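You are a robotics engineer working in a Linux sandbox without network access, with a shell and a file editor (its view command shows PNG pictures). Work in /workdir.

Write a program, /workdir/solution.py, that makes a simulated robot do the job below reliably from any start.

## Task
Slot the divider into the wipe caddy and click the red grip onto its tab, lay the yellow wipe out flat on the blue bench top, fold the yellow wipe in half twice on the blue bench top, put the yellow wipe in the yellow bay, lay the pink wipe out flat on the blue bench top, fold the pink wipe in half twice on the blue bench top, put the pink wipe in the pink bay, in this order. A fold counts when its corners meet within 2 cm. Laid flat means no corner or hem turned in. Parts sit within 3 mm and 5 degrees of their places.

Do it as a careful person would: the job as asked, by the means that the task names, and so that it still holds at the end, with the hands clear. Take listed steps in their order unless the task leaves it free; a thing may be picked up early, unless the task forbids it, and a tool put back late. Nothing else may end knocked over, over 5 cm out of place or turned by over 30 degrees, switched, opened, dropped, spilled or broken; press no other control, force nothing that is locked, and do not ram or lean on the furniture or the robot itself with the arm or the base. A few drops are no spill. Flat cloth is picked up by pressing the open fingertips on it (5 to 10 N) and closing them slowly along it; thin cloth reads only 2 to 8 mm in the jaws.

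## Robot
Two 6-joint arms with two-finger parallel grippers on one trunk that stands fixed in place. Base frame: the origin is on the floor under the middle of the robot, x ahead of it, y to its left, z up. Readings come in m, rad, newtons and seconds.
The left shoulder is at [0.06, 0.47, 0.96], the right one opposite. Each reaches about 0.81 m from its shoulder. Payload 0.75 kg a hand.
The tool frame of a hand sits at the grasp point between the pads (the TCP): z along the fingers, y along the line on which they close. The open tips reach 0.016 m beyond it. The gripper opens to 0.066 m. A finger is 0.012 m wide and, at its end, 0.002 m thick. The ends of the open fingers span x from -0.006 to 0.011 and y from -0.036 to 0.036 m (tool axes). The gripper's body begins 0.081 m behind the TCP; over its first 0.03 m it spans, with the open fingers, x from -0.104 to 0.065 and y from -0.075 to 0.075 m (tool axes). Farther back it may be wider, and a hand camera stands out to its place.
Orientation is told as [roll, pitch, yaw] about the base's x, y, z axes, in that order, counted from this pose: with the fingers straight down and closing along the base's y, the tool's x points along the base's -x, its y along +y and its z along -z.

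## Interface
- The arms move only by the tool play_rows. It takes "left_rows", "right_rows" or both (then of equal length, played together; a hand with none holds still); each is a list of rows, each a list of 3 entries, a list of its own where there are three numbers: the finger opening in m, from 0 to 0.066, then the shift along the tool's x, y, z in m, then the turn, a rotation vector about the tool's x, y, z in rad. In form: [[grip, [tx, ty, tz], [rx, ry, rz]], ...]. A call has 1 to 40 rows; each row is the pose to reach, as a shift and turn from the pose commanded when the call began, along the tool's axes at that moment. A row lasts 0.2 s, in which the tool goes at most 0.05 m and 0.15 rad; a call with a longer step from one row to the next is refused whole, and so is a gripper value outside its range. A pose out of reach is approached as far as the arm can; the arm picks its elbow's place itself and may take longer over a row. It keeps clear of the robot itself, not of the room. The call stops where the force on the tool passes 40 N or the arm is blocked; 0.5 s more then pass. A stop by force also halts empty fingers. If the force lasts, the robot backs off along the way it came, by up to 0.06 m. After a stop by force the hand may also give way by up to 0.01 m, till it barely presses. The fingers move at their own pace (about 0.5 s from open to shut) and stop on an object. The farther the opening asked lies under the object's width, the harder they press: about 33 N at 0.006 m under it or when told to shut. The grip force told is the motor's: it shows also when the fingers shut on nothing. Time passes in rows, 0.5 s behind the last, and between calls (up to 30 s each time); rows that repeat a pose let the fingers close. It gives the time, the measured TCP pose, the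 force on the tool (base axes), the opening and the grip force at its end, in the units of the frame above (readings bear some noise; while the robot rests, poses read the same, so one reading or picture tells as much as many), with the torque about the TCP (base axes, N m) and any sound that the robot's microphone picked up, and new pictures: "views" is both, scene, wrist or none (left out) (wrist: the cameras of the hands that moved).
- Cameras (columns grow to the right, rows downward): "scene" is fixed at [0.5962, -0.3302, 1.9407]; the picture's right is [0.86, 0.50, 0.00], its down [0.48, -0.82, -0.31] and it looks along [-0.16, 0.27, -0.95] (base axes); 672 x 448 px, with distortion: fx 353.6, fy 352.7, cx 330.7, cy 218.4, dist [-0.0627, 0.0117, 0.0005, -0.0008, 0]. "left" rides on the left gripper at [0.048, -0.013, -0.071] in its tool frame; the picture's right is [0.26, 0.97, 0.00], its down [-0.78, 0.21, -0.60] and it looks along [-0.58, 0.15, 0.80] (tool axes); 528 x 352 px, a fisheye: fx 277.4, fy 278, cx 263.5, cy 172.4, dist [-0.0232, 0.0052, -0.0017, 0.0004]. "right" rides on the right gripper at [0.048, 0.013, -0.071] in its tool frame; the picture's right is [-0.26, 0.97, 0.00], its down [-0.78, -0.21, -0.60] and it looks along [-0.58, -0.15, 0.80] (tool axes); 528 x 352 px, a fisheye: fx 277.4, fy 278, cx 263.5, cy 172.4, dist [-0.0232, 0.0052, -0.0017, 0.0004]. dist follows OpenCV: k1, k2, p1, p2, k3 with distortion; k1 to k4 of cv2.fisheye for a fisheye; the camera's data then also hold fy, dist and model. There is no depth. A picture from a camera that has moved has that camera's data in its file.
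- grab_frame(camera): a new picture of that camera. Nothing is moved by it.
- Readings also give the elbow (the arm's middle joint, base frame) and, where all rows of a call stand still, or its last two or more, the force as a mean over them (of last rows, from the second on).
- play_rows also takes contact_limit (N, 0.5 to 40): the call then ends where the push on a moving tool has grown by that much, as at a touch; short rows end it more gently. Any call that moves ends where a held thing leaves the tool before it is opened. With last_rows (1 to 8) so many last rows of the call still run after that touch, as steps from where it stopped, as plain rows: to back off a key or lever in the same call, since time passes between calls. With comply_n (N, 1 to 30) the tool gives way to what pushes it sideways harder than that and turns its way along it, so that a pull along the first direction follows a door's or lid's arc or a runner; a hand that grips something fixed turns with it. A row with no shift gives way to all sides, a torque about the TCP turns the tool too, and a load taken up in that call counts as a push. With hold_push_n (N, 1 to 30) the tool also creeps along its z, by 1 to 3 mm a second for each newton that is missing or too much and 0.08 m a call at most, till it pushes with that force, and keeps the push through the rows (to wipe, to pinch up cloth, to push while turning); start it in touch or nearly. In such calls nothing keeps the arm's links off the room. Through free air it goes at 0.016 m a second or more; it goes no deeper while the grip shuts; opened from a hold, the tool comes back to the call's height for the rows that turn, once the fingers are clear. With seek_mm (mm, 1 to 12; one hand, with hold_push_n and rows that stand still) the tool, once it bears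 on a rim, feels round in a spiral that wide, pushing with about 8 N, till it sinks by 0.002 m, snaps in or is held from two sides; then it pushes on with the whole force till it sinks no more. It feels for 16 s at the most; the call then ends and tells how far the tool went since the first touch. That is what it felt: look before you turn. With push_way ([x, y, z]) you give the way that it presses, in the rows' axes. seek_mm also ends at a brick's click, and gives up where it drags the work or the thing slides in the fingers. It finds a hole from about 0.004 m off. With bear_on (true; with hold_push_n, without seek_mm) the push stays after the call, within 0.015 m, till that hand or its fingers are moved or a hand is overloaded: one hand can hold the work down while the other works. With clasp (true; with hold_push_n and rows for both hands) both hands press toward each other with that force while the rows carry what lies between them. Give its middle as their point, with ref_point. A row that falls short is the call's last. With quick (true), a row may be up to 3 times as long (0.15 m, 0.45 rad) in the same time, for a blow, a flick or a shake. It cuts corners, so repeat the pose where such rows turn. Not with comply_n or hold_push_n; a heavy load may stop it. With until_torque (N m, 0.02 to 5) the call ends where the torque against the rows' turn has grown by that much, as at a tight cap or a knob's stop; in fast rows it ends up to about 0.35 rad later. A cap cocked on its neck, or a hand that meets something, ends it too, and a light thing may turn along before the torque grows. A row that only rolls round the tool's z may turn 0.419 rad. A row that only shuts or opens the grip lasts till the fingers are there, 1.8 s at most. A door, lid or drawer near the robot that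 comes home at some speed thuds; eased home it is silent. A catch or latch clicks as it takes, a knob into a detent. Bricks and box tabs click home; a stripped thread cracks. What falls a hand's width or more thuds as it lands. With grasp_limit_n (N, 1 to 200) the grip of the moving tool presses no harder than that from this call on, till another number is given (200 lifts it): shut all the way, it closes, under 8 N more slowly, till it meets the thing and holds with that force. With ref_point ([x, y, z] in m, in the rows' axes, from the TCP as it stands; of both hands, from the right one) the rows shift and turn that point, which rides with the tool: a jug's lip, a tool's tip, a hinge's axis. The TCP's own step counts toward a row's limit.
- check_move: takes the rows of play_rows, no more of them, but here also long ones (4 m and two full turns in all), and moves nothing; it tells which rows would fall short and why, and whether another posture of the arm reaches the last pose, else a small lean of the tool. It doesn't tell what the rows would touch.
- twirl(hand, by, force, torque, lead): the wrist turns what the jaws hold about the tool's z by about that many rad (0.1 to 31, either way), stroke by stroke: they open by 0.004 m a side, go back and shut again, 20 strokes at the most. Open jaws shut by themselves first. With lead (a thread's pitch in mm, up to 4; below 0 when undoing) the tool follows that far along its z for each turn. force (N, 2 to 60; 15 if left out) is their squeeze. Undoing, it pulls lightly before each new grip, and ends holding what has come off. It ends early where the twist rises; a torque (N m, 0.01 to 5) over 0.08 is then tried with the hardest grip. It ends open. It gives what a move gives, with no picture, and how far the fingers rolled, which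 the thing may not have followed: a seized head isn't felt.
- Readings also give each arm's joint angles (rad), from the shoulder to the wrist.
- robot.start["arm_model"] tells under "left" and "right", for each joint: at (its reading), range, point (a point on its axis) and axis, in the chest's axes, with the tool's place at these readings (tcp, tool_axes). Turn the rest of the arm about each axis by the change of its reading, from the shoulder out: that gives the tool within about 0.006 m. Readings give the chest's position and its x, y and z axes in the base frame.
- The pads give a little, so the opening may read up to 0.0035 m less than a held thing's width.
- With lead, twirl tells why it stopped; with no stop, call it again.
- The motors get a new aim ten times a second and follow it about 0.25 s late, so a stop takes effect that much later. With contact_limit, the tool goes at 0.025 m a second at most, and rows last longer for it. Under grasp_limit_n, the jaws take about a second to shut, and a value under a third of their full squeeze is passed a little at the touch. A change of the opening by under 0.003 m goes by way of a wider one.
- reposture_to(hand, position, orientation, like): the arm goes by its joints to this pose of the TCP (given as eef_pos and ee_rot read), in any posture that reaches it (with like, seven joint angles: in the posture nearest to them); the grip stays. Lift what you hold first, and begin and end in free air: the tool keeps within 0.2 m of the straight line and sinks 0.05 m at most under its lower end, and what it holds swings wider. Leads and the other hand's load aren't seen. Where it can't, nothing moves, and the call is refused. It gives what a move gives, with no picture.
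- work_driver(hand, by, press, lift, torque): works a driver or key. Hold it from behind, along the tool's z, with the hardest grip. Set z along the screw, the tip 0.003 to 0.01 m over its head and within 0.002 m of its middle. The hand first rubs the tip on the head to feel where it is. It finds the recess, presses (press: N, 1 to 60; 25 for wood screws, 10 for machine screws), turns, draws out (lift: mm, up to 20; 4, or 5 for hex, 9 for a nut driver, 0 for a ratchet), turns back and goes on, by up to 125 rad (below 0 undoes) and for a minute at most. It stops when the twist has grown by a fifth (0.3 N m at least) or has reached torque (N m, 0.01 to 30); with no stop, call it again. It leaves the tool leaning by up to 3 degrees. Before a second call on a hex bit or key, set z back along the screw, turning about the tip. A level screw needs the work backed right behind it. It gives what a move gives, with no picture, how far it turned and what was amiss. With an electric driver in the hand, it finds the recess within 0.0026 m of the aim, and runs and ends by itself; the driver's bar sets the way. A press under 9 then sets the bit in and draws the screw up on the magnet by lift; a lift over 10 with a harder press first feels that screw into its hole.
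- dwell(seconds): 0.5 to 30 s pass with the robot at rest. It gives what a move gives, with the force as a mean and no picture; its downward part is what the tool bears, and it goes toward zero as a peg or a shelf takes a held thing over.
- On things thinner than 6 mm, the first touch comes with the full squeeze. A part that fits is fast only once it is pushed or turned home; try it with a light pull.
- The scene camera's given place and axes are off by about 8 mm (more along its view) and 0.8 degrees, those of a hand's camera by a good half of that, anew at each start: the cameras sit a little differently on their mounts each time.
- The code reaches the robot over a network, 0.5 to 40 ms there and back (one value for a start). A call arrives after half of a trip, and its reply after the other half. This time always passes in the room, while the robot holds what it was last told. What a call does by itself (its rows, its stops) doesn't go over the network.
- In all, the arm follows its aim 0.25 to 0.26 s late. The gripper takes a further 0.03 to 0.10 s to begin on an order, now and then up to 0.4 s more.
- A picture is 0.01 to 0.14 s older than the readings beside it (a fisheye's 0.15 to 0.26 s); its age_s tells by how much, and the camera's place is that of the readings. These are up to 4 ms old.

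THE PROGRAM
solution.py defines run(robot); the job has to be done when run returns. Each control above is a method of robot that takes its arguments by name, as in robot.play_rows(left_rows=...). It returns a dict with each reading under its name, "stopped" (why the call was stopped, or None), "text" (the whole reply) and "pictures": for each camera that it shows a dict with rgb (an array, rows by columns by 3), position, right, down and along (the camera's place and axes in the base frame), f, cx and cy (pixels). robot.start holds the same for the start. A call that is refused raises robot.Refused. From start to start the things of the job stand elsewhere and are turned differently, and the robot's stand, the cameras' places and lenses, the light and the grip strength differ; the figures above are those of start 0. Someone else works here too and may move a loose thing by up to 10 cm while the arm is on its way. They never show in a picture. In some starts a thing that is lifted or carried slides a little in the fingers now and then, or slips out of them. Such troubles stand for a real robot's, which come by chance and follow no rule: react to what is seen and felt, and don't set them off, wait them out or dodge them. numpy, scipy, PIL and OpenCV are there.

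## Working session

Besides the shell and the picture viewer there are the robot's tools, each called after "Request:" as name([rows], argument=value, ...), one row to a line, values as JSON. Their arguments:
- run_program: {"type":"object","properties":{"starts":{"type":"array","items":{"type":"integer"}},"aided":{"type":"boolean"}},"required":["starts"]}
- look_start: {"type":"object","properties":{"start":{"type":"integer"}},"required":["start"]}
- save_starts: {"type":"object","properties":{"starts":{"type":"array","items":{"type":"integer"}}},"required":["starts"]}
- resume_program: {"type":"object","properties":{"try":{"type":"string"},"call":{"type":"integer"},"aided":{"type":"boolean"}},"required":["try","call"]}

Start 0 reads:
time: 0.0
left_eef_pos: [0.3103, 0.1707, 1.0461]
left_ee_rot: [0.016, 0.014, -0.003]
left_wrist_force: [-0.4, 1.3, 0.0]
left_moment: [-0.04, 0.0, 0.01]
left_opening: 0.066
left_grip_force: 0.0
left_joint angles: [0.874, 0.119, 0.0, 1.47, 0.0, 1.576, 0.871]
left_elbow: [0.1213, 0.3982, 1.2511]
right_eef_pos: [0.3549, -0.6785, 0.9836]
right_ee_rot: [0.016, 0.023, -0.004]
right_wrist_force: [0.1, -0.2, -0.4]
right_moment: [0.01, 0.03, 0.04]
right_opening: 0.066
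right_grip_force: 0.0
right_joint angles: [-0.614, 0.054, 0.0, 1.763, -0.002, 1.353, -0.611]
right_elbow: [0.1222, -0.514, 1.256]
chest position: [-0.0, 0.0001, 0.96]
chest axes: [[1.0, -0.0002, 0.0], [0.0002, 1.0, 0.0], [0.0, 0.0, 1.0]]
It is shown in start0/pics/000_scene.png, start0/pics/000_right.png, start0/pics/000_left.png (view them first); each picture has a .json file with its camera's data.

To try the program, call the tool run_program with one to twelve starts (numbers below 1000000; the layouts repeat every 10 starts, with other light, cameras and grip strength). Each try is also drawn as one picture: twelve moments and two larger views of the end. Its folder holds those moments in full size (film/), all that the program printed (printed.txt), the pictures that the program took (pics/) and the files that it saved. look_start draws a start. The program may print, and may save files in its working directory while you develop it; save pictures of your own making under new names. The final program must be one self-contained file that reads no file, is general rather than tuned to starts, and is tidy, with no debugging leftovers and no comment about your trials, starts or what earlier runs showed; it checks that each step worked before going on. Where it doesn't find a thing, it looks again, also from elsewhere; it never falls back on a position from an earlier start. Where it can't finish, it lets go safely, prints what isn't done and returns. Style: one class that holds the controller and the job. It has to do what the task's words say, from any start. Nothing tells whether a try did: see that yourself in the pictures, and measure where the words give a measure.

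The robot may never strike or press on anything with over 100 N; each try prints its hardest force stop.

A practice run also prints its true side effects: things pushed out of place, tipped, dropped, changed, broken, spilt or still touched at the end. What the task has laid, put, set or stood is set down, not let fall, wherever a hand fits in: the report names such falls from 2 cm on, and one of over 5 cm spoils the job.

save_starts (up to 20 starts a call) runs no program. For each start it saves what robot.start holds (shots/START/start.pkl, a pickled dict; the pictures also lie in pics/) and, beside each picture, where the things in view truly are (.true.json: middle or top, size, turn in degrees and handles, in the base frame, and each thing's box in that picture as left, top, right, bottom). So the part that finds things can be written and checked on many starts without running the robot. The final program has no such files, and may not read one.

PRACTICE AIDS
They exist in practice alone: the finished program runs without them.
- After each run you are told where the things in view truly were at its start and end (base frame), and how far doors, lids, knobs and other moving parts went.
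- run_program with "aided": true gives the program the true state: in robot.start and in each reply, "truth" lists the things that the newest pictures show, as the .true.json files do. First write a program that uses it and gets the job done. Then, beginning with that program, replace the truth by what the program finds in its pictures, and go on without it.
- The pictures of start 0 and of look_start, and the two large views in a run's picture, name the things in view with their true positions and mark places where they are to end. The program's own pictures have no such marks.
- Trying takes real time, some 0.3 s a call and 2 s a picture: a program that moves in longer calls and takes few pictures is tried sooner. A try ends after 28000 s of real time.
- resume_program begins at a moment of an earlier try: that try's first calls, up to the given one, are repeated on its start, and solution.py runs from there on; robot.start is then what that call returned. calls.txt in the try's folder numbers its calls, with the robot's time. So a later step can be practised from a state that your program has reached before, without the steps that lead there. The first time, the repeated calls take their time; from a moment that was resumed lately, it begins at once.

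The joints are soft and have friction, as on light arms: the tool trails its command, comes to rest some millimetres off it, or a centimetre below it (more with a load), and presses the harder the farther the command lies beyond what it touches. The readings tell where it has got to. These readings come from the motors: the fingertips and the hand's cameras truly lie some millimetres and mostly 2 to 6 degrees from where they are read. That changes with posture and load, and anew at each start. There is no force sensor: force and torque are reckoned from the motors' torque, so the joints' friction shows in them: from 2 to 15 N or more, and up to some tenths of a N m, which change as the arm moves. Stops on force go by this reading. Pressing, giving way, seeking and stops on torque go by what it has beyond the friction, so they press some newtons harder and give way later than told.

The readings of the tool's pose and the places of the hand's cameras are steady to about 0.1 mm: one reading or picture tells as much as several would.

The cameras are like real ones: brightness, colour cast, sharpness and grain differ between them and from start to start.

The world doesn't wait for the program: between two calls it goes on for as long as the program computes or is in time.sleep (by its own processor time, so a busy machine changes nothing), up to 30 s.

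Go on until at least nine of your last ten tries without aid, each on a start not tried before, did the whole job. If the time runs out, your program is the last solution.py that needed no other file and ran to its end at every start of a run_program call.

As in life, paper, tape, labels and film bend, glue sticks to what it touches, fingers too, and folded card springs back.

```bash
cd /workdir; ls -laR . | head -50; cat start0/pics/*.json; nproc; free -g; python3 -V; pip list 2>/dev/null
```

```text
.:
total 16
drwxr-xr-x  4 agent agent 4096 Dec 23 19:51 .
drwxr-xr-x 22 root  root  4096 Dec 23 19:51 ..
drwxr-xr-x  2 agent agent 4096 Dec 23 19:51 pics
drwxr-xr-x  3 agent agent 4096 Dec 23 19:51 start0

./pics:
total 8
drwxr-xr-x 2 agent agent 4096 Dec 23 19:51 .
drwxr-xr-x 4 agent agent 4096 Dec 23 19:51 ..

./start0:
total 12
drwxr-xr-x 3 agent agent 4096 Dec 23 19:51 .
drwxr-xr-x 4 agent agent 4096 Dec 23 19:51 ..
drwxr-xr-x 2 agent agent 4096 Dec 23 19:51 pics

./start0/pics:
total 884
drwxr-xr-x 2 agent agent   4096 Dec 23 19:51 .
drwxr-xr-x 3 agent agent   4096 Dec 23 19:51 ..
-rw-r--r-- 1 agent agent    275 Jan  1  1970 000_left.json
-rw-r--r-- 1 agent agent 222680 Jan  1  1970 000_left.png
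-rw-r--r-- 1 agent agent    275 Jan  1  1970 000_right.json
-rw-r--r-- 1 agent agent 200555 Jan  1  1970 000_right.png
-rw-r--r-- 1 agent agent    276 Jan  1  1970 000_scene.json
-rw-r--r-- 1 agent agent 456579 Jan  1  1970 000_scene.png
{"position": [0.2625, 0.1563, 1.1172], "right": [-0.2521, 0.9675, 0.0185], "down": [0.7846, 0.1932, 0.5893], "along": [0.5665, 0.1631, -0.8078], "f": 277.4, "cx": 263.5, "cy": 172.4, "fy": 278.0, "dist": [-0.0232, 0.0052, -0.0017, 0.0004], "model": "fisheye", "age_s": 0.253}{"position": [0.3085, -0.668, 1.0549], "right": [0.2608, 0.9654, 0.0081], "down": [0.7877, -0.2175, 0.5765], "along": [0.5583, -0.1439, -0.817], "f": 277.4, "cx": 263.5, "cy": 172.4, "fy": 278.0, "dist": [-0.0232, 0.0052, -0.0017, 0.0004], "model": "fisheye", "age_s": 0.244}{"position": [0.5962, -0.3302, 1.9407], "right": [0.8643, 0.503, 0.0], "down": [0.4776, -0.8207, -0.3136], "along": [-0.1578, 0.2711, -0.9495], "f": 353.6, "cx": 330.7, "cy": 218.4, "fy": 352.7, "dist": [-0.0627, 0.0117, 0.0005, -0.0008, 0], "model": "radial", "age_s": 0.029}2
               total        used        free      shared  buff/cache   available
Mem:               3           0           3           0           0           3
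Swap:              0           0           0
Python 3.13.15
```

View /workdir/start0/pics/000_scene.png

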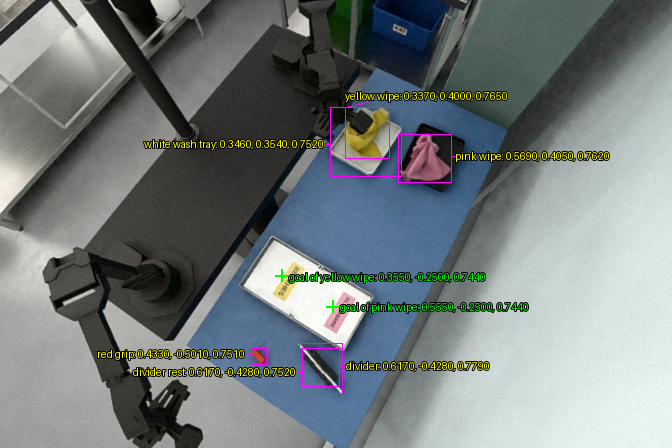

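View /workdir/start0/pics/000_left.png

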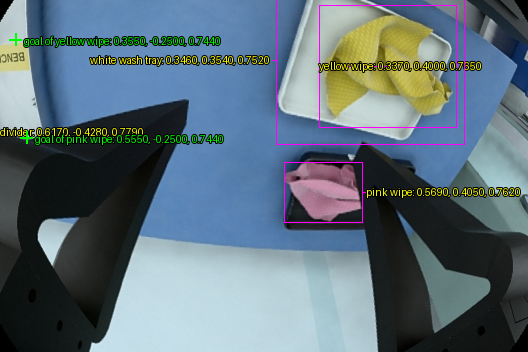

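View /workdir/start0/pics/000_right.png

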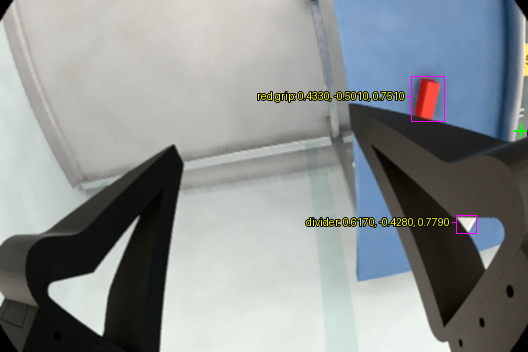

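Request:
save_starts(starts=[0,1,2,3,4,5,6,7,8,9,10,11,12,13,14,15,16,17,18,19])

```text
shots/0: start.pkl, pics/000_scene.true.json, pics/000_right.true.json, pics/000_left.true.json
shots/1: start.pkl, pics/000_scene.true.json, pics/000_right.true.json, pics/000_left.true.json
shots/2: start.pkl, pics/000_scene.true.json, pics/000_right.true.json, pics/000_left.true.json
shots/3: start.pkl, pics/000_scene.true.json, pics/000_right.true.json, pics/000_left.true.json
shots/4: start.pkl, pics/000_scene.true.json, pics/000_right.true.json, pics/000_left.true.json
shots/5: start.pkl, pics/000_scene.true.json, pics/000_right.true.json, pics/000_left.true.json
shots/6: start.pkl, pics/000_scene.true.json, pics/000_right.true.json, pics/000_left.true.json
shots/7: start.pkl, pics/000_scene.true.json, pics/000_right.true.json, pics/000_left.true.json
shots/8: start.pkl, pics/000_scene.true.json, pics/000_right.true.json, pics/000_left.true.json
shots/9: start.pkl, pics/000_scene.true.json, pics/000_right.true.json, pics/000_left.true.json
shots/10: start.pkl, pics/000_scene.true.json, pics/000_right.true.json, pics/000_left.true.json
shots/11: start.pkl, pics/000_scene.true.json, pics/000_right.true.json, pics/000_left.true.json
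shots/12: start.pkl, pics/000_scene.true.json, pics/000_right.true.json, pics/000_left.true.json
shots/13: start.pkl, pics/000_scene.true.json, pics/000_right.true.json, pics/000_left.true.json
shots/14: start.pkl, pics/000_scene.true.json, pics/000_right.true.json, pics/000_left.true.json
shots/15: start.pkl, pics/000_scene.true.json, pics/000_right.true.json, pics/000_left.true.json
shots/16: start.pkl, pics/000_scene.true.json, pics/000_right.true.json, pics/000_left.true.json
shots/17: start.pkl, pics/000_scene.true.json, pics/000_right.true.json, pics/000_left.true.json
shots/18: start.pkl, pics/000_scene.true.json, pics/000_right.true.json, pics/000_left.true.json
shots/19: start.pkl, pics/000_scene.true.json, pics/000_right.true.json, pics/000_left.true.json
```

```bash
cd /workdir; python3 -c "
import numpy, scipy, cv2, PIL; print(numpy.__version__, scipy.__version__, cv2.__version__, PIL.__version__)
try:
    import matplotlib; print('mpl', matplotlib.__version__)
except Exception as e: print(e)
"; python3 -m pip list 2>/dev/null; which gcc g++; df -h /workdir
```

```text
2.3.5 1.16.1 4.12.0 12.3.0
No module named 'matplotlib'
Filesystem      Size  Used Avail Use% Mounted on
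/dev/vda        252G  1.4G   80G   2% /which: no gcc in (/usr/local/sbin:/usr/local/bin:/usr/sbin:/usr/bin:/sbin:/bin)
which: no g++ in (/usr/local/sbin:/usr/local/bin:/usr/sbin:/usr/bin:/sbin:/bin)
```

```bash
cd /workdir; ls -R shots/0; cat shots/0/pics/000_scene.true.json; echo; python3 -c "
import pickle
s=pickle.load(open('shots/0/start.pkl','rb'))
for k,v in s.items():
    if k=='pictures':
        for c,p in v.items(): print(c,{a:(b if a!='rgb' else b.shape) for a,b in p.items()})
    else: print(k,':',v)
"
```

```text
shots/0:
pics
start.pkl

shots/0/pics:
000_left.json
000_left.png
000_left.true.json
000_right.json
000_right.png
000_right.true.json
000_scene.json
000_scene.png
000_scene.true.json
{"time_s": 0.0, "things": [{"name": "divider", "centre": [0.617, -0.428, 0.779], "size": [0.192, 0.004, 0.066], "yaw": -16.0, "tilt": 0, "foot_top_z": [0.746, 0.812], "box": [299, 343, 342, 393]}, {"name": "red grip", "centre": [0.433, -0.501, 0.751], "size": [0.05, 0.018, 0.022], "yaw": -13.0, "tilt": 0, "foot_top_z": [0.74, 0.762], "box": [251, 348, 266, 364]}, {"name": "yellow wipe", "centre": [0.337, 0.4, 0.765], "corners": [[0.435, 0.328, 0.754], [0.368, 0.501, 0.763], [0.25, 0.416, 0.775], [0.306, 0.287, 0.777]], "top_z": 0.821, "own_corners": [[0.321, 0.513, 0.741], [0.325, 0.408, 0.745], [0.435, 0.328, 0.754], [0.25, 0.416, 0.775]], "lies_open": 0.28, "box": [345, 107, 389, 158]}, {"name": "blue bench top", "top": [0.51, 0.05, 0.74], "size": [1.29, 0.59], "yaw": -90.0}, {"name": "yellow bay", "top": [0.355, -0.25, 0.744], "size": [0.19, 0.188], "yaw": -90.0}, {"name": "pink wipe", "centre": [0.569, 0.405, 0.762], "corners": [[0.682, 0.417, 0.745], [0.54, 0.501, 0.754], [0.515, 0.291, 0.777], [0.564, 0.277, 0.758]], "top_z": 0.798, "own_corners": [[0.605, 0.476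, 0.745], [0.536, 0.43, 0.745], [0.515, 0.291, 0.777], [0.682, 0.417, 0.745]], "lies_open": 0.27, "box": [398, 134, 451, 182]}, {"name": "pink bay", "top": [0.555, -0.25, 0.744], "size": [0.19, 0.188], "yaw": -90.0}, {"name": "white wash tray", "centre": [0.346, 0.354, 0.752], "size": [0.24, 0.19, 0.025], "yaw": -92.0, "tilt": 0, "foot_top_z": [0.74, 0.765], "box": [330, 107, 401, 176]}, {"name": "divider rest", "centre": [0.617, -0.428, 0.752], "size": [0.12, 0.044, 0.024], "yaw": -16.0, "tilt": 0, "foot_top_z": [0.74, 0.764], "box": [302, 348, 339, 386]}]}
stopped : None
text : time: 0.0
left_eef_pos: [0.3103, 0.1707, 1.0461]
left_ee_rot: [0.016, 0.014, -0.003]
left_wrist_force: [-0.4, 1.3, 0.0]
left_moment: [-0.04, 0.0, 0.01]
left_opening: 0.066
left_grip_force: 0.0
left_joint angles: [0.874, 0.119, 0.0, 1.47, 0.0, 1.576, 0.871]
left_elbow: [0.1213, 0.3982, 1.2511]
right_eef_pos: [0.3549, -0.6785, 0.9836]
right_ee_rot: [0.016, 0.023, -0.004]
right_wrist_force: [0.1, -0.2, -0.4]
right_moment: [0.01, 0.03, 0.04]
right_opening: 0.066
right_grip_force: 0.0
right_joint angles: [-0.614, 0.054, 0.0, 1.763, -0.002, 1.353, -0.611]
right_elbow: [0.1222, -0.514, 1.256]
chest position: [-0.0, 0.0001, 0.96]
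chest axes: [[1.0, -0.0002, 0.0], [0.0002, 1.0, 0.0], [0.0, 0.0, 1.0]]
time : 0.0
left_eef_pos : [0.3103, 0.1707, 1.0461]
left_ee_rot : [0.016, 0.014, -0.003]
left_wrist_force : [-0.4, 1.3, 0.0]
left_moment : [-0.04, 0.0, 0.01]
left_opening : 0.066
left_grip_force : 0.0
left_joint angles : [0.874, 0.119, 0.0, 1.47, 0.0, 1.576, 0.871]
left_elbow : [0.1213, 0.3982, 1.2511]
right_eef_pos : [0.3549, -0.6785, 0.9836]
right_ee_rot : [0.016, 0.023, -0.004]
right_wrist_force : [0.1, -0.2, -0.4]
right_moment : [0.01, 0.03, 0.04]
right_opening : 0.066
right_grip_force : 0.0
right_joint angles : [-0.614, 0.054, 0.0, 1.763, -0.002, 1.353, -0.611]
right_elbow : [0.1222, -0.514, 1.256]
chest position : [-0.0, 0.0001, 0.96]
chest axes : [[1.0, -0.0002, 0.0], [0.0002, 1.0, 0.0], [0.0, 0.0, 1.0]]
scene {'position': array([ 0.5962, -0.3302,  1.9407]), 'right': array([0.8643, 0.503 , 0.    ]), 'down': array([ 0.4776, -0.8207, -0.3136]), 'along': array([-0.1578,  0.2711, -0.9495]), 'f': 353.6, 'cx': 330.7, 'cy': 218.4, 'fy': 352.7, 'dist': array([-0.0627,  0.0117,  0.0005, -0.0008,  0.    ]), 'model': 'radial', 'age_s': 0.029, 'rgb': (448, 672, 3)}
right {'position': array([ 0.3085, -0.668 ,  1.0549]), 'right': array([0.2608, 0.9654, 0.0081]), 'down': array([ 0.7877, -0.2175,  0.5765]), 'along': array([ 0.5583, -0.1439, -0.817 ]), 'f': 277.4, 'cx': 263.5, 'cy': 172.4, 'fy': 278.0, 'dist': array([-0.0232,  0.0052, -0.0017,  0.0004]), 'model': 'fisheye', 'age_s': 0.244, 'rgb': (352, 528, 3)}
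left {'position': array([0.2625, 0.1563, 1.1172]), 'right': array([-0.2521,  0.9675,  0.0185]), 'down': array([0.7846, 0.1932, 0.5893]), 'along': array([ 0.5665,  0.1631, -0.8078]), 'f': 277.4, 'cx': 263.5, 'cy': 172.4, 'fy': 278.0, 'dist': array([-0.0232,  0.0052, -0.0017,  0.0004]), 'model': 'fisheye', 'age_s': 0.253, 'rgb': (352, 528, 3)}
arm_model : {'left': {'at': [0.87389, 0.11798, 0.0, 1.47027, 0.00052, 1.57551, 0.8704], 'range': [[-3.05433, 3.05433], [-1.81514, 1.22173], [0.0, 0.0], [0.03491, 3.10669], [-3.05433, 3.05433], [-1.8326, 2.19911], [-3.05433, 3.05433]], 'point': [[0.06, 0.47, -0.048], [0.06, 0.47, 0.0], [0.06, 0.47, 0.0], [0.1206, 0.3976, 0.2909], [0.249, 0.2442, 0.2874], [0.3131, 0.1675, 0.2857], [0.3116, 0.1693, 0.1809]], 'axis': [[0.0, 0.0, -1.0], [0.7669, 0.6418, 0.0], [0.0, 0.0, 0.0], [0.7669, 0.6418, 0.0], [-0.6417, 0.7668, 0.0175], [0.7669, 0.6418, -0.0006], [0.0147, -0.0166, 0.9998]], 'slides': [False, False, False, False, False, False, False], 'tcp': [0.3103, 0.1709, 0.086], 'tool_axes': [[-0.9999, 0.0027, 0.0139], [0.0029, 0.9999, 0.0165], [-0.0139, 0.0166, -0.9998]]}, 'right': {'at': [-0.6147, 0.05463, 0.0, 1.76208, -0.00105, 1.35246, -0.61156], 'range': [[-3.05433, 3.05433], [-1.81514, 1.22173], [0.0, 0.0], [0.03491, 3.10669], [-3.05433, 3.05433], [-1.8326, 2.19911], [-3.05433, 3.05433]], 'point': [[0.06, -0.47, -0.0481], [0.06, -0.47, 0.0], [0.06, -0.47, 0.0], [0.1219, -0.5137, 0.2963], [0.2804, -0.6256, 0.2476], [0.3596, -0.6816, 0.2233], [0.3572, -0.68, 0.1186]], 'axis': [[0.0, 0.0, 1.0], [0.5768, 0.8169, 0.0], [0.0, 0.0, 0.0], [0.5768, 0.8169, 0.0], [0.7924, -0.5594, -0.2433], [0.5766, 0.8171, -0.001], [-0.0231, 0.015, -0.9996]], 'slides': [False, False, False, False, False, False, False], 'tcp': [0.3551, -0.6786, 0.0236], 'tool_axes':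 [[-0.9997, 0.0036, 0.0223], [0.004, 0.9999, 0.0149], [-0.0223, 0.015, -0.9996]]}}
```

```bash
cd /workdir; mkdir -p v; cat > mont.py <<'E'
import sys, cv2, numpy as np
def mont(ims, cols, out=None, scale=1.0):
    ims=[cv2.imread(i) if isinstance(i,str) else i for i in ims]
    if scale!=1: ims=[cv2.resize(i,None,fx=scale,fy=scale,interpolation=cv2.INTER_AREA if scale<1 else cv2.INTER_CUBIC) for i in ims]
    h=max(i.shape[0] for i in ims); w=max(i.shape[1] for i in ims)
    rows=(len(ims)+cols-1)//cols
    M=np.zeros((rows*h,cols*w,3),np.uint8)
    for k,i in enumerate(ims):
        if i.ndim==2: i=cv2.cvtColor(i,cv2.COLOR_GRAY2BGR)
        M[k//cols*h:k//cols*h+i.shape[0],k%cols*w:k%cols*w+i.shape[1]]=i
    if out: cv2.imwrite(out,M)
    return M
if __name__=='__main__':
    mont(sys.argv[4:],int(sys.argv[2]),sys.argv[1],float(sys.argv[3]))
E
python3 mont.py v/a.png 3 1 shots/{1,2,3,4,5,6,7,8,9}/pics/000_scene.png
python3 - <<'E'
import json
for s in range(11):
    t=json.load(open(f'shots/{s}/pics/000_scene.true.json'))['things']
    print('---',s)
    for x in t:
        print(' ',x['name'],x.get('centre',x.get('top')),x.get('size'),x.get('yaw'),x.get('lies_open',''))
E
```

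```text
--- 0
  divider [0.617, -0.428, 0.779] [0.192, 0.004, 0.066] -16.0 
  red grip [0.433, -0.501, 0.751] [0.05, 0.018, 0.022] -13.0 
  yellow wipe [0.337, 0.4, 0.765] None None 0.28
  blue bench top [0.51, 0.05, 0.74] [1.29, 0.59] -90.0 
  yellow bay [0.355, -0.25, 0.744] [0.19, 0.188] -90.0 
  pink wipe [0.569, 0.405, 0.762] None None 0.27
  pink bay [0.555, -0.25, 0.744] [0.19, 0.188] -90.0 
  white wash tray [0.346, 0.354, 0.752] [0.24, 0.19, 0.025] -92.0 
  divider rest [0.617, -0.428, 0.752] [0.12, 0.044, 0.024] -16.0 
--- 1
  divider [0.543, -0.45, 0.779] [0.192, 0.004, 0.066] 6.0 
  red grip [0.417, -0.503, 0.751] [0.05, 0.018, 0.022] -1.0 
  yellow wipe [0.339, 0.402, 0.763] None None 0.28
  blue bench top [0.51, 0.05, 0.74] [1.29, 0.59] -90.0 
  yellow bay [0.355, -0.25, 0.744] [0.19, 0.188] -90.0 
  pink wipe [0.567, 0.41, 0.758] None None 0.32
  pink bay [0.555, -0.25, 0.744] [0.19, 0.188] -90.0 
  wipe caddy [0.455, -0.25, 0.76] [0.2, 0.4, 0.04] -90.0 
  white wash tray [0.343, 0.409, 0.752] [0.24, 0.19, 0.025] -81.0 
  black wash tray [0.498, 0.059, 0.752] [0.24, 0.19, 0.025] -142.0 
--- 2
  divider [0.445, -0.375, 0.779] [0.192, 0.004, 0.066] -23.0 
  red grip [0.424, -0.472, 0.751] [0.05, 0.018, 0.022] 1.0 
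  yellow wipe [0.394, 0.458, 0.766] None None 0.19
  blue bench top [0.56, 0.1, 0.74] [1.29, 0.59] -90.0 
  yellow bay [0.405, -0.2, 0.744] [0.19, 0.188] -90.0 
  pink wipe [0.617, 0.46, 0.758] None None 0.32
  pink bay [0.605, -0.2, 0.744] [0.19, 0.188] -90.0 
  white wash tray [0.399, 0.481, 0.752] [0.24, 0.19, 0.025] -102.0 
  black wash tray [0.465, 0.099, 0.752] [0.24, 0.19, 0.025] -10.0 
  wipe caddy [0.505, -0.2, 0.76] [0.2, 0.4, 0.04] -90.0 
--- 3
  divider [0.585, -0.442, 0.779] [0.192, 0.004, 0.066] 3.0 
  red grip [0.467, -0.509, 0.751] [0.05, 0.018, 0.022] -137.0 
  yellow wipe [0.337, 0.394, 0.761] None None 0.28
  blue bench top [0.51, 0.05, 0.74] [1.29, 0.59] -90.0 
  yellow bay [0.355, -0.25, 0.744] [0.19, 0.188] -90.0 
  pink wipe [0.569, 0.413, 0.765] None None 0.29
  pink bay [0.555, -0.25, 0.744] [0.19, 0.188] -90.0 
  white wash tray [0.34, 0.378, 0.752] [0.24, 0.19, 0.025] -99.0 
  wipe caddy [0.455, -0.25, 0.76] [0.2, 0.4, 0.04] -90.0 
  black wash tray [0.593, 0.298, 0.752] [0.24, 0.19, 0.025] -84.0 
--- 4
  divider [0.583, -0.476, 0.779] [0.192, 0.004, 0.066] 24.0 
  red grip [0.46, -0.543, 0.751] [0.05, 0.018, 0.022] 81.0 
  yellow wipe [0.291, 0.361, 0.766] None None 0.19
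  blue bench top [0.46, 0.0, 0.74] [1.29, 0.59] -90.0 
  yellow bay [0.305, -0.3, 0.744] [0.19, 0.188] -90.0 
  pink wipe [0.518, 0.361, 0.763] None None 0.26
  pink bay [0.505, -0.3, 0.744] [0.19, 0.188] -90.0 
  wipe caddy [0.405, -0.3, 0.76] [0.2, 0.4, 0.04] -90.0 
  black wash tray [0.54, 0.304, 0.752] [0.24, 0.19, 0.025] -78.0 
  white wash tray [0.296, 0.408, 0.752] [0.24, 0.19, 0.025] -92.0 
  divider rest [0.583, -0.476, 0.752] [0.12, 0.044, 0.024] 24.0 
--- 5
  divider [0.63, -0.44, 0.779] [0.192, 0.004, 0.066] 34.0 
  red grip [0.361, -0.435, 0.751] [0.05, 0.018, 0.022] 133.0 
  yellow wipe [0.391, 0.406, 0.762] None None 0.2
  blue bench top [0.56, 0.05, 0.74] [1.29, 0.59] -90.0 
  yellow bay [0.405, -0.25, 0.744] [0.19, 0.188] -90.0 
  pink wipe [0.609, 0.416, 0.765] None None 0.25
  pink bay [0.605, -0.25, 0.744] [0.19, 0.188] -90.0 
  white wash tray [0.404, 0.373, 0.752] [0.24, 0.19, 0.025] -93.0 
  black wash tray [0.715, 0.304, 0.752] [0.24, 0.19, 0.025] -81.0 
--- 6
  divider [0.428, -0.441, 0.779] [0.192, 0.004, 0.066] -30.0 
  red grip [0.26, -0.413, 0.751] [0.05, 0.018, 0.022] -92.0 
  yellow wipe [0.336, 0.403, 0.764] None None 0.25
  blue bench top [0.51, 0.05, 0.74] [1.29, 0.59] -90.0 
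  yellow bay [0.355, -0.25, 0.744] [0.19, 0.188] -90.0 
  pink wipe [0.574, 0.422, 0.766] None None 0.27
  pink bay [0.555, -0.25, 0.744] [0.19, 0.188] -90.0 
  wipe caddy [0.455, -0.25, 0.76] [0.2, 0.4, 0.04] -90.0 
  black wash tray [0.58, 0.304, 0.752] [0.24, 0.19, 0.025] -91.0 
  white wash tray [0.351, 0.427, 0.752] [0.24, 0.19, 0.025] -88.0 
--- 7
  divider [0.628, -0.429, 0.779] [0.192, 0.004, 0.066] 9.0 
  red grip [0.444, -0.522, 0.751] [0.05, 0.018, 0.022] 74.0 
  yellow wipe [0.341, 0.409, 0.764] None None 0.21
  blue bench top [0.51, 0.05, 0.74] [1.29, 0.59] -90.0 
  yellow bay [0.355, -0.25, 0.744] [0.19, 0.188] -90.0 
  pink wipe [0.558, 0.413, 0.764] None None 0.24
  pink bay [0.555, -0.25, 0.744] [0.19, 0.188] -90.0 
  white wash tray [0.35, 0.426, 0.752] [0.24, 0.19, 0.025] -85.0 
  black wash tray [0.67, 0.303, 0.752] [0.24, 0.19, 0.025] -83.0 
--- 8
  divider [0.674, -0.324, 0.779] [0.192, 0.004, 0.066] -20.0 
  red grip [0.362, -0.406, 0.751] [0.05, 0.018, 0.022] -18.0 
  yellow wipe [0.387, 0.505, 0.762] None None 0.27
  blue bench top [0.56, 0.15, 0.74] [1.29, 0.59] -90.0 
  yellow bay [0.405, -0.15, 0.744] [0.19, 0.188] -90.0 
  pink wipe [0.625, 0.506, 0.765] None None 0.24
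  pink bay [0.605, -0.15, 0.744] [0.19, 0.188] -90.0 
  white wash tray [0.4, 0.545, 0.752] [0.24, 0.19, 0.025] -90.0 
  black wash tray [0.637, 0.432, 0.752] [0.24, 0.19, 0.025] -96.0 
--- 9
  divider [0.584, -0.412, 0.779] [0.192, 0.004, 0.066] 16.0 
  red grip [0.348, -0.039, 0.751] [0.05, 0.018, 0.022] 154.0 
  yellow wipe [0.336, 0.404, 0.762] None None 0.29
  blue bench top [0.51, 0.05, 0.74] [1.29, 0.59] -90.0 
  yellow bay [0.355, -0.25, 0.744] [0.19, 0.188] -90.0 
  pink wipe [0.567, 0.41, 0.758] None None 0.32
  pink bay [0.555, -0.25, 0.744] [0.19, 0.188] -90.0 
  white wash tray [0.353, 0.472, 0.752] [0.24, 0.19, 0.025] -75.0 
  black wash tray [0.643, 0.042, 0.752] [0.24, 0.19, 0.025] 163.0 
  divider rest [0.584, -0.412, 0.752] [0.12, 0.044, 0.024] 16.0 
--- 10
  divider [0.617, -0.428, 0.779] [0.192, 0.004, 0.066] -16.0 
  red grip [0.433, -0.501, 0.751] [0.05, 0.018, 0.022] -13.0 
  yellow wipe [0.337, 0.4, 0.765] None None 0.28
  blue bench top [0.51, 0.05, 0.74] [1.29, 0.59] -90.0 
  yellow bay [0.355, -0.25, 0.744] [0.19, 0.188] -90.0 
  pink wipe [0.569, 0.405, 0.762] None None 0.27
  pink bay [0.555, -0.25, 0.744] [0.19, 0.188] -90.0 
  white wash tray [0.346, 0.354, 0.752] [0.24, 0.19, 0.025] -92.0 
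  black wash tray [0.596, 0.422, 0.752] [0.24, 0.19, 0.025] -85.0 
  divider rest [0.617, -0.428, 0.752] [0.12, 0.044, 0.024] -16.0 
```

View /workdir/v/a.png

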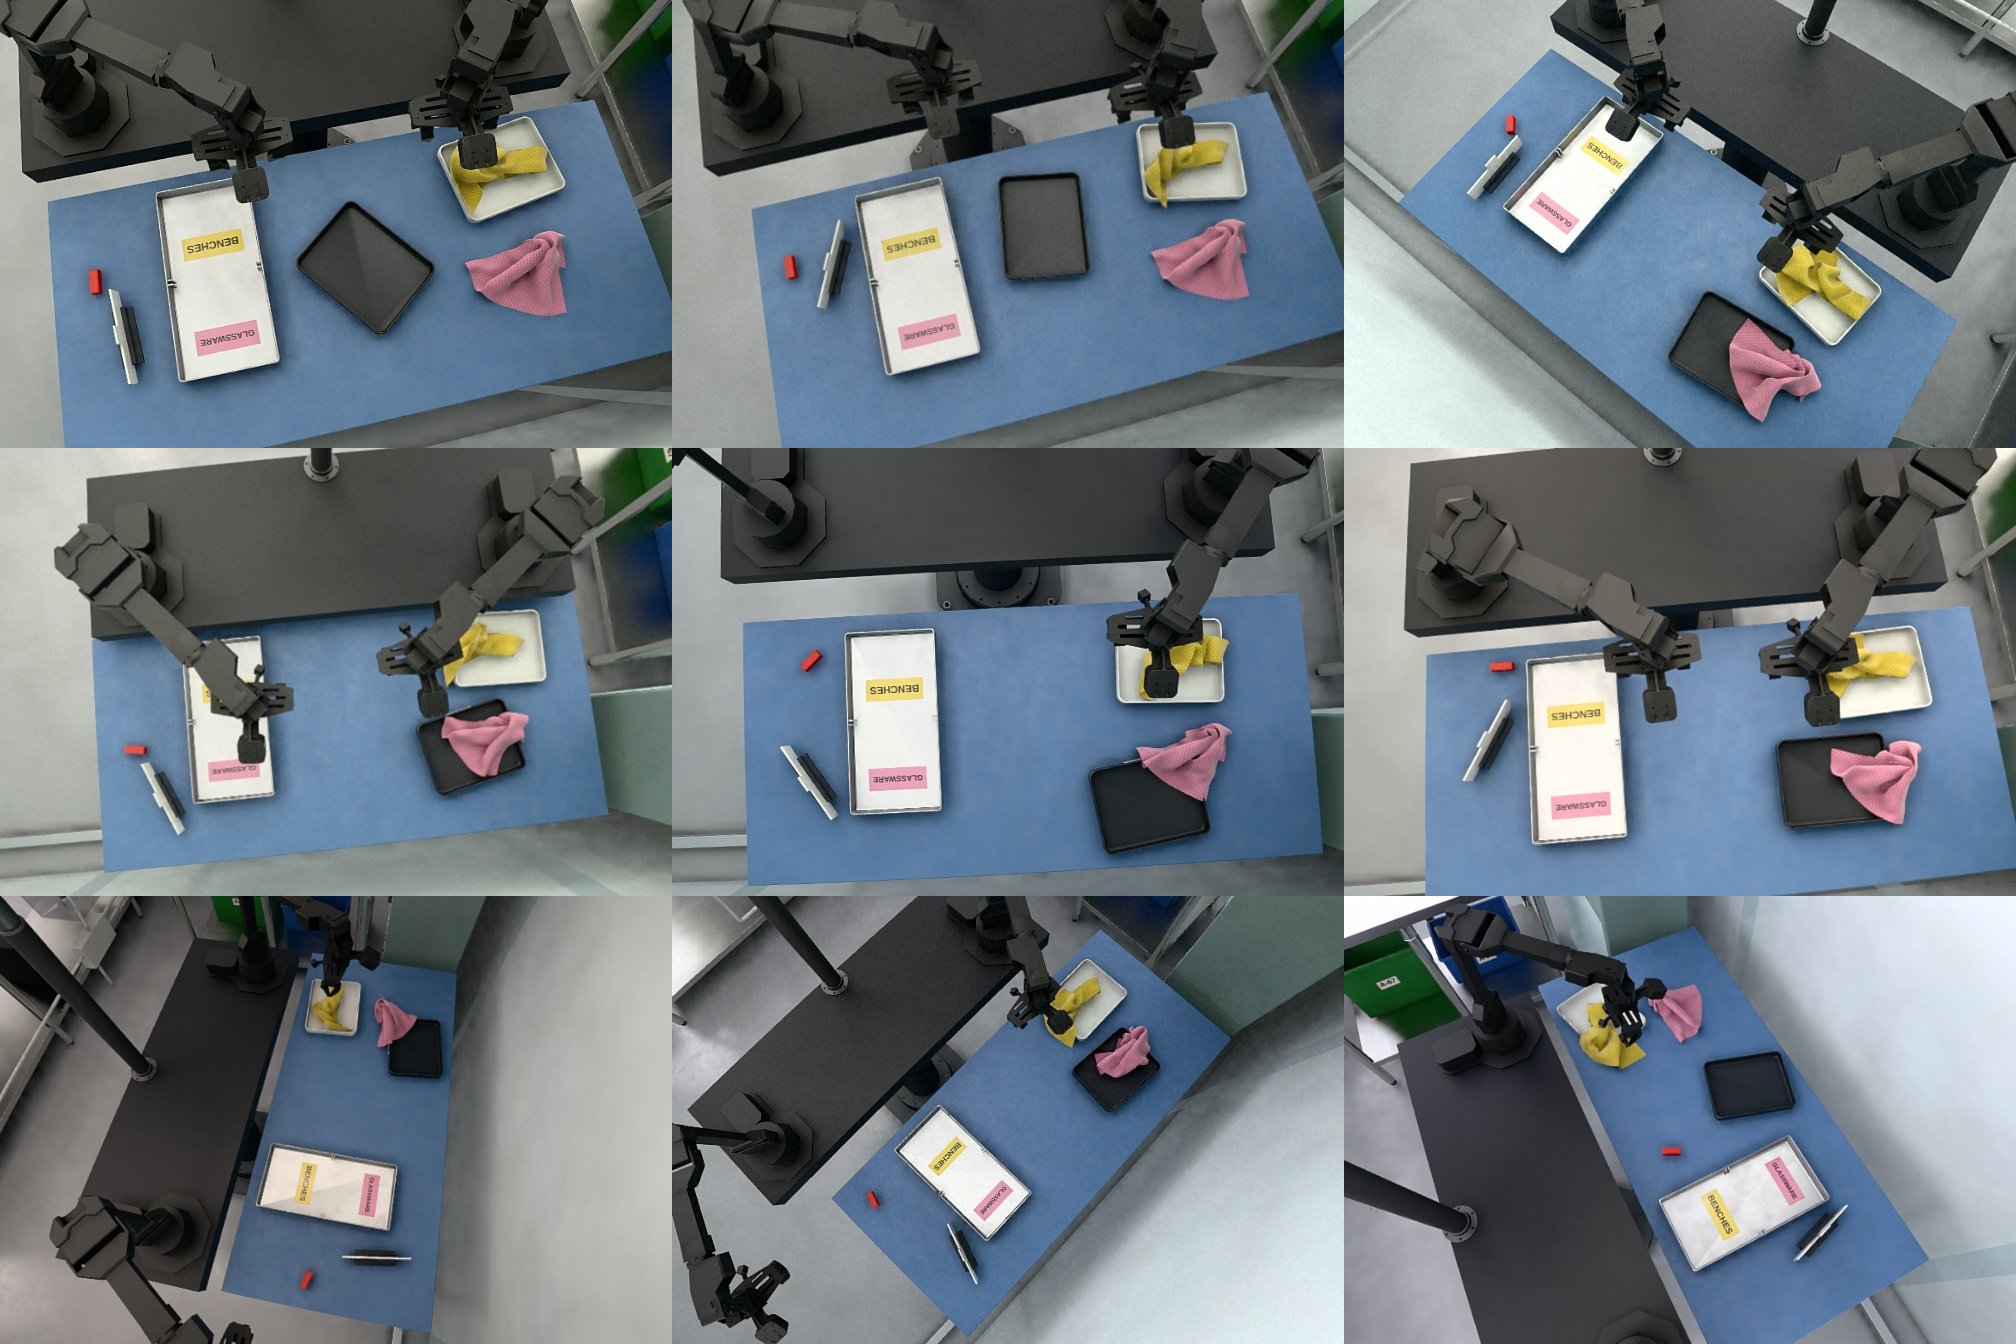

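```bash
cd /workdir; python3 mont.py v/a.png 3 1 shots/{10,11,12,13,14,15,16,17,18}/pics/000_scene.png
python3 - <<'E'
import json,pickle
for s in range(20):
    st=pickle.load(open(f'shots/{s}/start.pkl','rb'))
    p=st['pictures']['scene']
    print(s,p['position'],p['along'],p['f'],p['rgb'].shape,st['left_eef_pos'],st['right_eef_pos'],st['chest position'],st['pictures']['left']['f'])
for s in range(20):
    t=json.load(open(f'shots/{s}/pics/000_scene.true.json'))['things']
    for x in t:
        if 'wipe' in x['name'] and 'corners' in x: print(s,x['name'],x['own_corners'],x['top_z'])
E
```

```text
0 [ 0.5962 -0.3302  1.9407] [-0.1578  0.2711 -0.9495] 353.6 (448, 672, 3) [0.3103, 0.1707, 1.0461] [0.3549, -0.6785, 0.9836] [-0.0, 0.0001, 0.96] 277.4
1 [ 0.6935 -0.0901  1.855 ] [-0.278   0.0591 -0.9588] 522.3 (448, 672, 3) [0.3602, 0.2121, 1.0556] [0.329, -0.1277, 1.019] [-0.0, 0.0001, 0.9601] 277.4
2 [ 0.73   -0.0635  1.8593] [-0.273   0.0666 -0.9597] 509.7 (448, 672, 3) [0.3783, 0.2847, 1.0355] [0.2806, -0.067, 1.0439] [-0.0, -0.0001, 0.9601] 277.4
3 [0.7008 0.2131 1.8507] [-0.2602 -0.1975 -0.9452] 470.6 (448, 672, 3) [0.3705, 0.2457, 0.9999] [0.3377, -0.1, 1.0157] [0.0001, 0.0, 0.96] 277.4
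4 [ 0.438  -0.0563  1.9368] [-0.1079  0.012  -0.9941] 463.3 (448, 672, 3) [0.3326, 0.1212, 1.0345] [0.3757, -0.1817, 0.9993] [0.0002, 0.0001, 0.9601] 277.4
5 [ 0.4984 -0.0089  1.9821] [-0.093   0.004  -0.9957] 549.4 (448, 672, 3) [0.3763, 0.2424, 1.0264] [0.3556, -0.6806, 1.0381] [-0.0001, -0.0, 0.9598] 277.4
6 [ 0.5367 -0.0245  1.887 ] [-0.1992  0.016  -0.9798] 504.2 (448, 672, 3) [0.3722, 0.1889, 1.0218] [0.3466, -0.0595, 1.0204] [-0.0001, -0.0001, 0.9602] 277.4
7 [ 0.5042 -0.4795  1.905 ] [-0.0682  0.3746 -0.9247] 370.0 (448, 672, 3) [0.377, 0.2471, 1.0728] [0.3554, -0.6805, 1.0431] [0.0001, 0.0, 0.96] 277.4
8 [ 0.6034 -0.0884  1.9963] [-0.109   0.1153 -0.9873] 393.4 (448, 672, 3) [0.3627, 0.2837, 0.9987] [0.3884, -0.6246, 1.0493] [0.0001, 0.0002, 0.9602] 277.4
9 [ 0.19   -0.3981  1.9   ] [ 0.1761  0.3497 -0.9202] 438.0 (448, 672, 3) [0.3525, 0.2241, 0.9794] [0.3697, -0.6579, 1.0219] [0.0, 0.0001, 0.9599] 277.4
10 [0.3655 0.1257 1.9716] [ 0.0669 -0.1079 -0.9919] 361.1 (448, 672, 3) [0.3571, 0.2176, 1.0204] [0.355, -0.6788, 0.9897] [0.0, -0.0001, 0.9597] 277.4
11 [ 0.66   -0.1096  1.8638] [-0.2225  0.0614 -0.973 ] 518.0 (448, 672, 3) [0.3149, 0.1609, 1.0273] [0.2754, -0.0864, 1.0621] [0.0, -0.0, 0.96] 277.4
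12 [ 0.5074 -0.0524  1.9902] [-0.1318  0.0689 -0.9889] 438.1 (448, 672, 3) [0.3791, 0.267, 1.0459] [0.3723, -0.6524, 0.9968] [0.0001, 0.0001, 0.96] 277.4
13 [ 0.4918 -0.0196  1.9804] [-0.075   0.0123 -0.9971] 559.7 (448, 672, 3) [0.3737, 0.1865, 0.9824] [0.3552, -0.6798, 1.0189] [0.0001, 0.0, 0.9601] 277.4
14 [0.6323 0.0196 1.8998] [-0.2245 -0.0765 -0.9715] 491.4 (448, 672, 3) [0.3221, 0.1478, 1.063] [0.3365, -0.1055, 1.0403] [0.0001, -0.0, 0.9601] 277.4
15 [ 0.4591 -0.3556  1.9478] [-0.0278  0.2815 -0.9592] 383.1 (448, 672, 3) [0.4733, 0.329, 0.9957] [0.3545, -0.6797, 0.982] [-0.0, -0.0, 0.9599] 277.4
16 [0.6352 0.1767 1.8525] [-0.2808 -0.1344 -0.9503] 453.1 (448, 672, 3) [0.3152, 0.1606, 1.0482] [0.2841, -0.0465, 1.0486] [0.0001, 0.0001, 0.9599] 277.4
17 [ 0.5881 -0.0475  1.9735] [-0.1843  0.04   -0.9821] 438.2 (448, 672, 3) [0.3476, 0.2316, 0.9765] [0.3554, -0.6803, 1.0424] [0.0001, -0.0, 0.9599] 277.4
18 [ 0.7559 -0.2353  1.9401] [-0.2366  0.2257 -0.945 ] 394.9 (448, 672, 3) [0.36, 0.257, 1.0517] [0.388, -0.624, 1.019] [0.0002, 0.0002, 0.9601] 277.4
19 [ 0.5375 -0.0882  1.9592] [-0.1555  0.077  -0.9848] 395.5 (448, 672, 3) [0.355, 0.2207, 1.0282] [0.3684, -0.6568, 0.9631] [0.0002, 0.0001, 0.9602] 277.4
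0 yellow wipe [[0.321, 0.513, 0.741], [0.325, 0.408, 0.745], [0.435, 0.328, 0.754], [0.25, 0.416, 0.775]] 0.821
0 pink wipe [[0.605, 0.476, 0.745], [0.536, 0.43, 0.745], [0.515, 0.291, 0.777], [0.682, 0.417, 0.745]] 0.798
1 yellow wipe [[0.313, 0.513, 0.745], [0.333, 0.418, 0.745], [0.443, 0.306, 0.77], [0.256, 0.418, 0.745]] 0.796
1 pink wipe [[0.59, 0.487, 0.741], [0.525, 0.414, 0.741], [0.534, 0.272, 0.744], [0.682, 0.458, 0.741]] 0.806
2 yellow wipe [[0.377, 0.579, 0.747], [0.38, 0.465, 0.745], [0.498, 0.38, 0.771], [0.34, 0.498, 0.751]] 0.82
2 pink wipe [[0.64, 0.537, 0.741], [0.575, 0.464, 0.741], [0.584, 0.322, 0.744], [0.732, 0.508, 0.741]] 0.806
3 yellow wipe [[0.308, 0.498, 0.745], [0.342, 0.421, 0.745], [0.436, 0.345, 0.774], [0.25, 0.382, 0.745]] 0.801
3 pink wipe [[0.592, 0.491, 0.742], [0.534, 0.413, 0.741], [0.508, 0.288, 0.745], [0.679, 0.44, 0.755]] 0.806
4 yellow wipe [[0.277, 0.479, 0.746], [0.281, 0.367, 0.745], [0.388, 0.265, 0.748], [0.232, 0.394, 0.745]] 0.826
4 pink wipe [[0.546, 0.45, 0.747], [0.479, 0.368, 0.745], [0.459, 0.247, 0.767], [0.62, 0.361, 0.752]] 0.803
5 yellow wipe [[0.371, 0.518, 0.746], [0.389, 0.42, 0.745], [0.492, 0.326, 0.758], [0.316, 0.428, 0.752]] 0.791
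5 pink wipe [[0.639, 0.484, 0.742], [0.581, 0.417, 0.741], [0.596, 0.285, 0.742], [0.723, 0.435, 0.743]] 0.802
6 yellow wipe [[0.323, 0.524, 0.745], [0.344, 0.419, 0.745], [0.432, 0.318, 0.746], [0.263, 0.423, 0.755]] 0.799
6 pink wipe [[0.593, 0.491, 0.741], [0.552, 0.42, 0.745], [0.512, 0.312, 0.745], [0.688, 0.445, 0.741]] 0.808
7 yellow wipe [[0.316, 0.518, 0.745], [0.33, 0.421, 0.745], [0.439, 0.32, 0.774], [0.283, 0.446, 0.745]] 0.818
7 pink wipe [[0.588, 0.489, 0.741], [0.534, 0.406, 0.741], [0.537, 0.286, 0.741], [0.667, 0.435, 0.759]] 0.801
8 yellow wipe [[0.373, 0.626, 0.745], [0.381, 0.518, 0.745], [0.481, 0.39, 0.743], [0.325, 0.536, 0.745]] 0.793
8 pink wipe [[0.65, 0.594, 0.741], [0.575, 0.525, 0.746], [0.552, 0.425, 0.745], [0.667, 0.499, 0.745]] 0.799
9 yellow wipe [[0.318, 0.52, 0.745], [0.332, 0.418, 0.745], [0.422, 0.281, 0.741], [0.254, 0.417, 0.742]] 0.794
9 pink wipe [[0.59, 0.487, 0.741], [0.525, 0.414, 0.741], [0.534, 0.271, 0.744], [0.683, 0.458, 0.741]] 0.806
10 yellow wipe [[0.321, 0.513, 0.741], [0.325, 0.408, 0.745], [0.435, 0.328, 0.754], [0.25, 0.416, 0.775]] 0.821
10 pink wipe [[0.605, 0.476, 0.745], [0.536, 0.43, 0.745], [0.515, 0.291, 0.777], [0.682, 0.417, 0.745]] 0.798
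11 yellow wipe [[0.313, 0.513, 0.745], [0.333, 0.418, 0.745], [0.443, 0.306, 0.77], [0.256, 0.418, 0.745]] 0.796
11 pink wipe [[0.59, 0.487, 0.741], [0.525, 0.414, 0.741], [0.534, 0.271, 0.744], [0.683, 0.458, 0.741]] 0.806
12 yellow wipe [[0.377, 0.579, 0.747], [0.381, 0.465, 0.745], [0.498, 0.38, 0.771], [0.34, 0.498, 0.751]] 0.82
12 pink wipe [[0.64, 0.537, 0.741], [0.575, 0.464, 0.741], [0.584, 0.321, 0.744], [0.733, 0.508, 0.741]] 0.806
13 yellow wipe [[0.308, 0.498, 0.745], [0.342, 0.421, 0.745], [0.436, 0.345, 0.774], [0.25, 0.382, 0.745]] 0.801
13 pink wipe [[0.592, 0.491, 0.742], [0.534, 0.413, 0.741], [0.508, 0.288, 0.745], [0.679, 0.44, 0.755]] 0.806
14 yellow wipe [[0.277, 0.479, 0.746], [0.281, 0.367, 0.745], [0.388, 0.265, 0.748], [0.232, 0.394, 0.745]] 0.826
14 pink wipe [[0.546, 0.45, 0.747], [0.479, 0.368, 0.745], [0.459, 0.247, 0.767], [0.62, 0.361, 0.752]] 0.803
15 yellow wipe [[0.371, 0.518, 0.746], [0.389, 0.42, 0.745], [0.492, 0.326, 0.758], [0.316, 0.428, 0.752]] 0.791
15 pink wipe [[0.639, 0.484, 0.742], [0.581, 0.417, 0.741], [0.596, 0.285, 0.742], [0.723, 0.435, 0.743]] 0.802
16 yellow wipe [[0.323, 0.524, 0.745], [0.344, 0.419, 0.745], [0.432, 0.318, 0.746], [0.263, 0.423, 0.755]] 0.799
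16 pink wipe [[0.593, 0.491, 0.741], [0.552, 0.42, 0.745], [0.512, 0.312, 0.745], [0.688, 0.445, 0.741]] 0.808
17 yellow wipe [[0.316, 0.518, 0.745], [0.33, 0.421, 0.745], [0.439, 0.32, 0.774], [0.283, 0.446, 0.745]] 0.818
17 pink wipe [[0.588, 0.489, 0.741], [0.534, 0.406, 0.741], [0.537, 0.286, 0.741], [0.667, 0.435, 0.759]] 0.801
18 yellow wipe [[0.373, 0.626, 0.745], [0.381, 0.519, 0.745], [0.481, 0.391, 0.743], [0.325, 0.536, 0.745]] 0.793
18 pink wipe [[0.65, 0.594, 0.741], [0.574, 0.525, 0.746], [0.552, 0.425, 0.745], [0.667, 0.499, 0.745]] 0.799
19 yellow wipe [[0.318, 0.52, 0.745], [0.332, 0.418, 0.745], [0.422, 0.281, 0.741], [0.253, 0.417, 0.742]] 0.794
19 pink wipe [[0.59, 0.487, 0.741], [0.525, 0.414, 0.741], [0.534, 0.272, 0.744], [0.682, 0.458, 0.741]] 0.806
```

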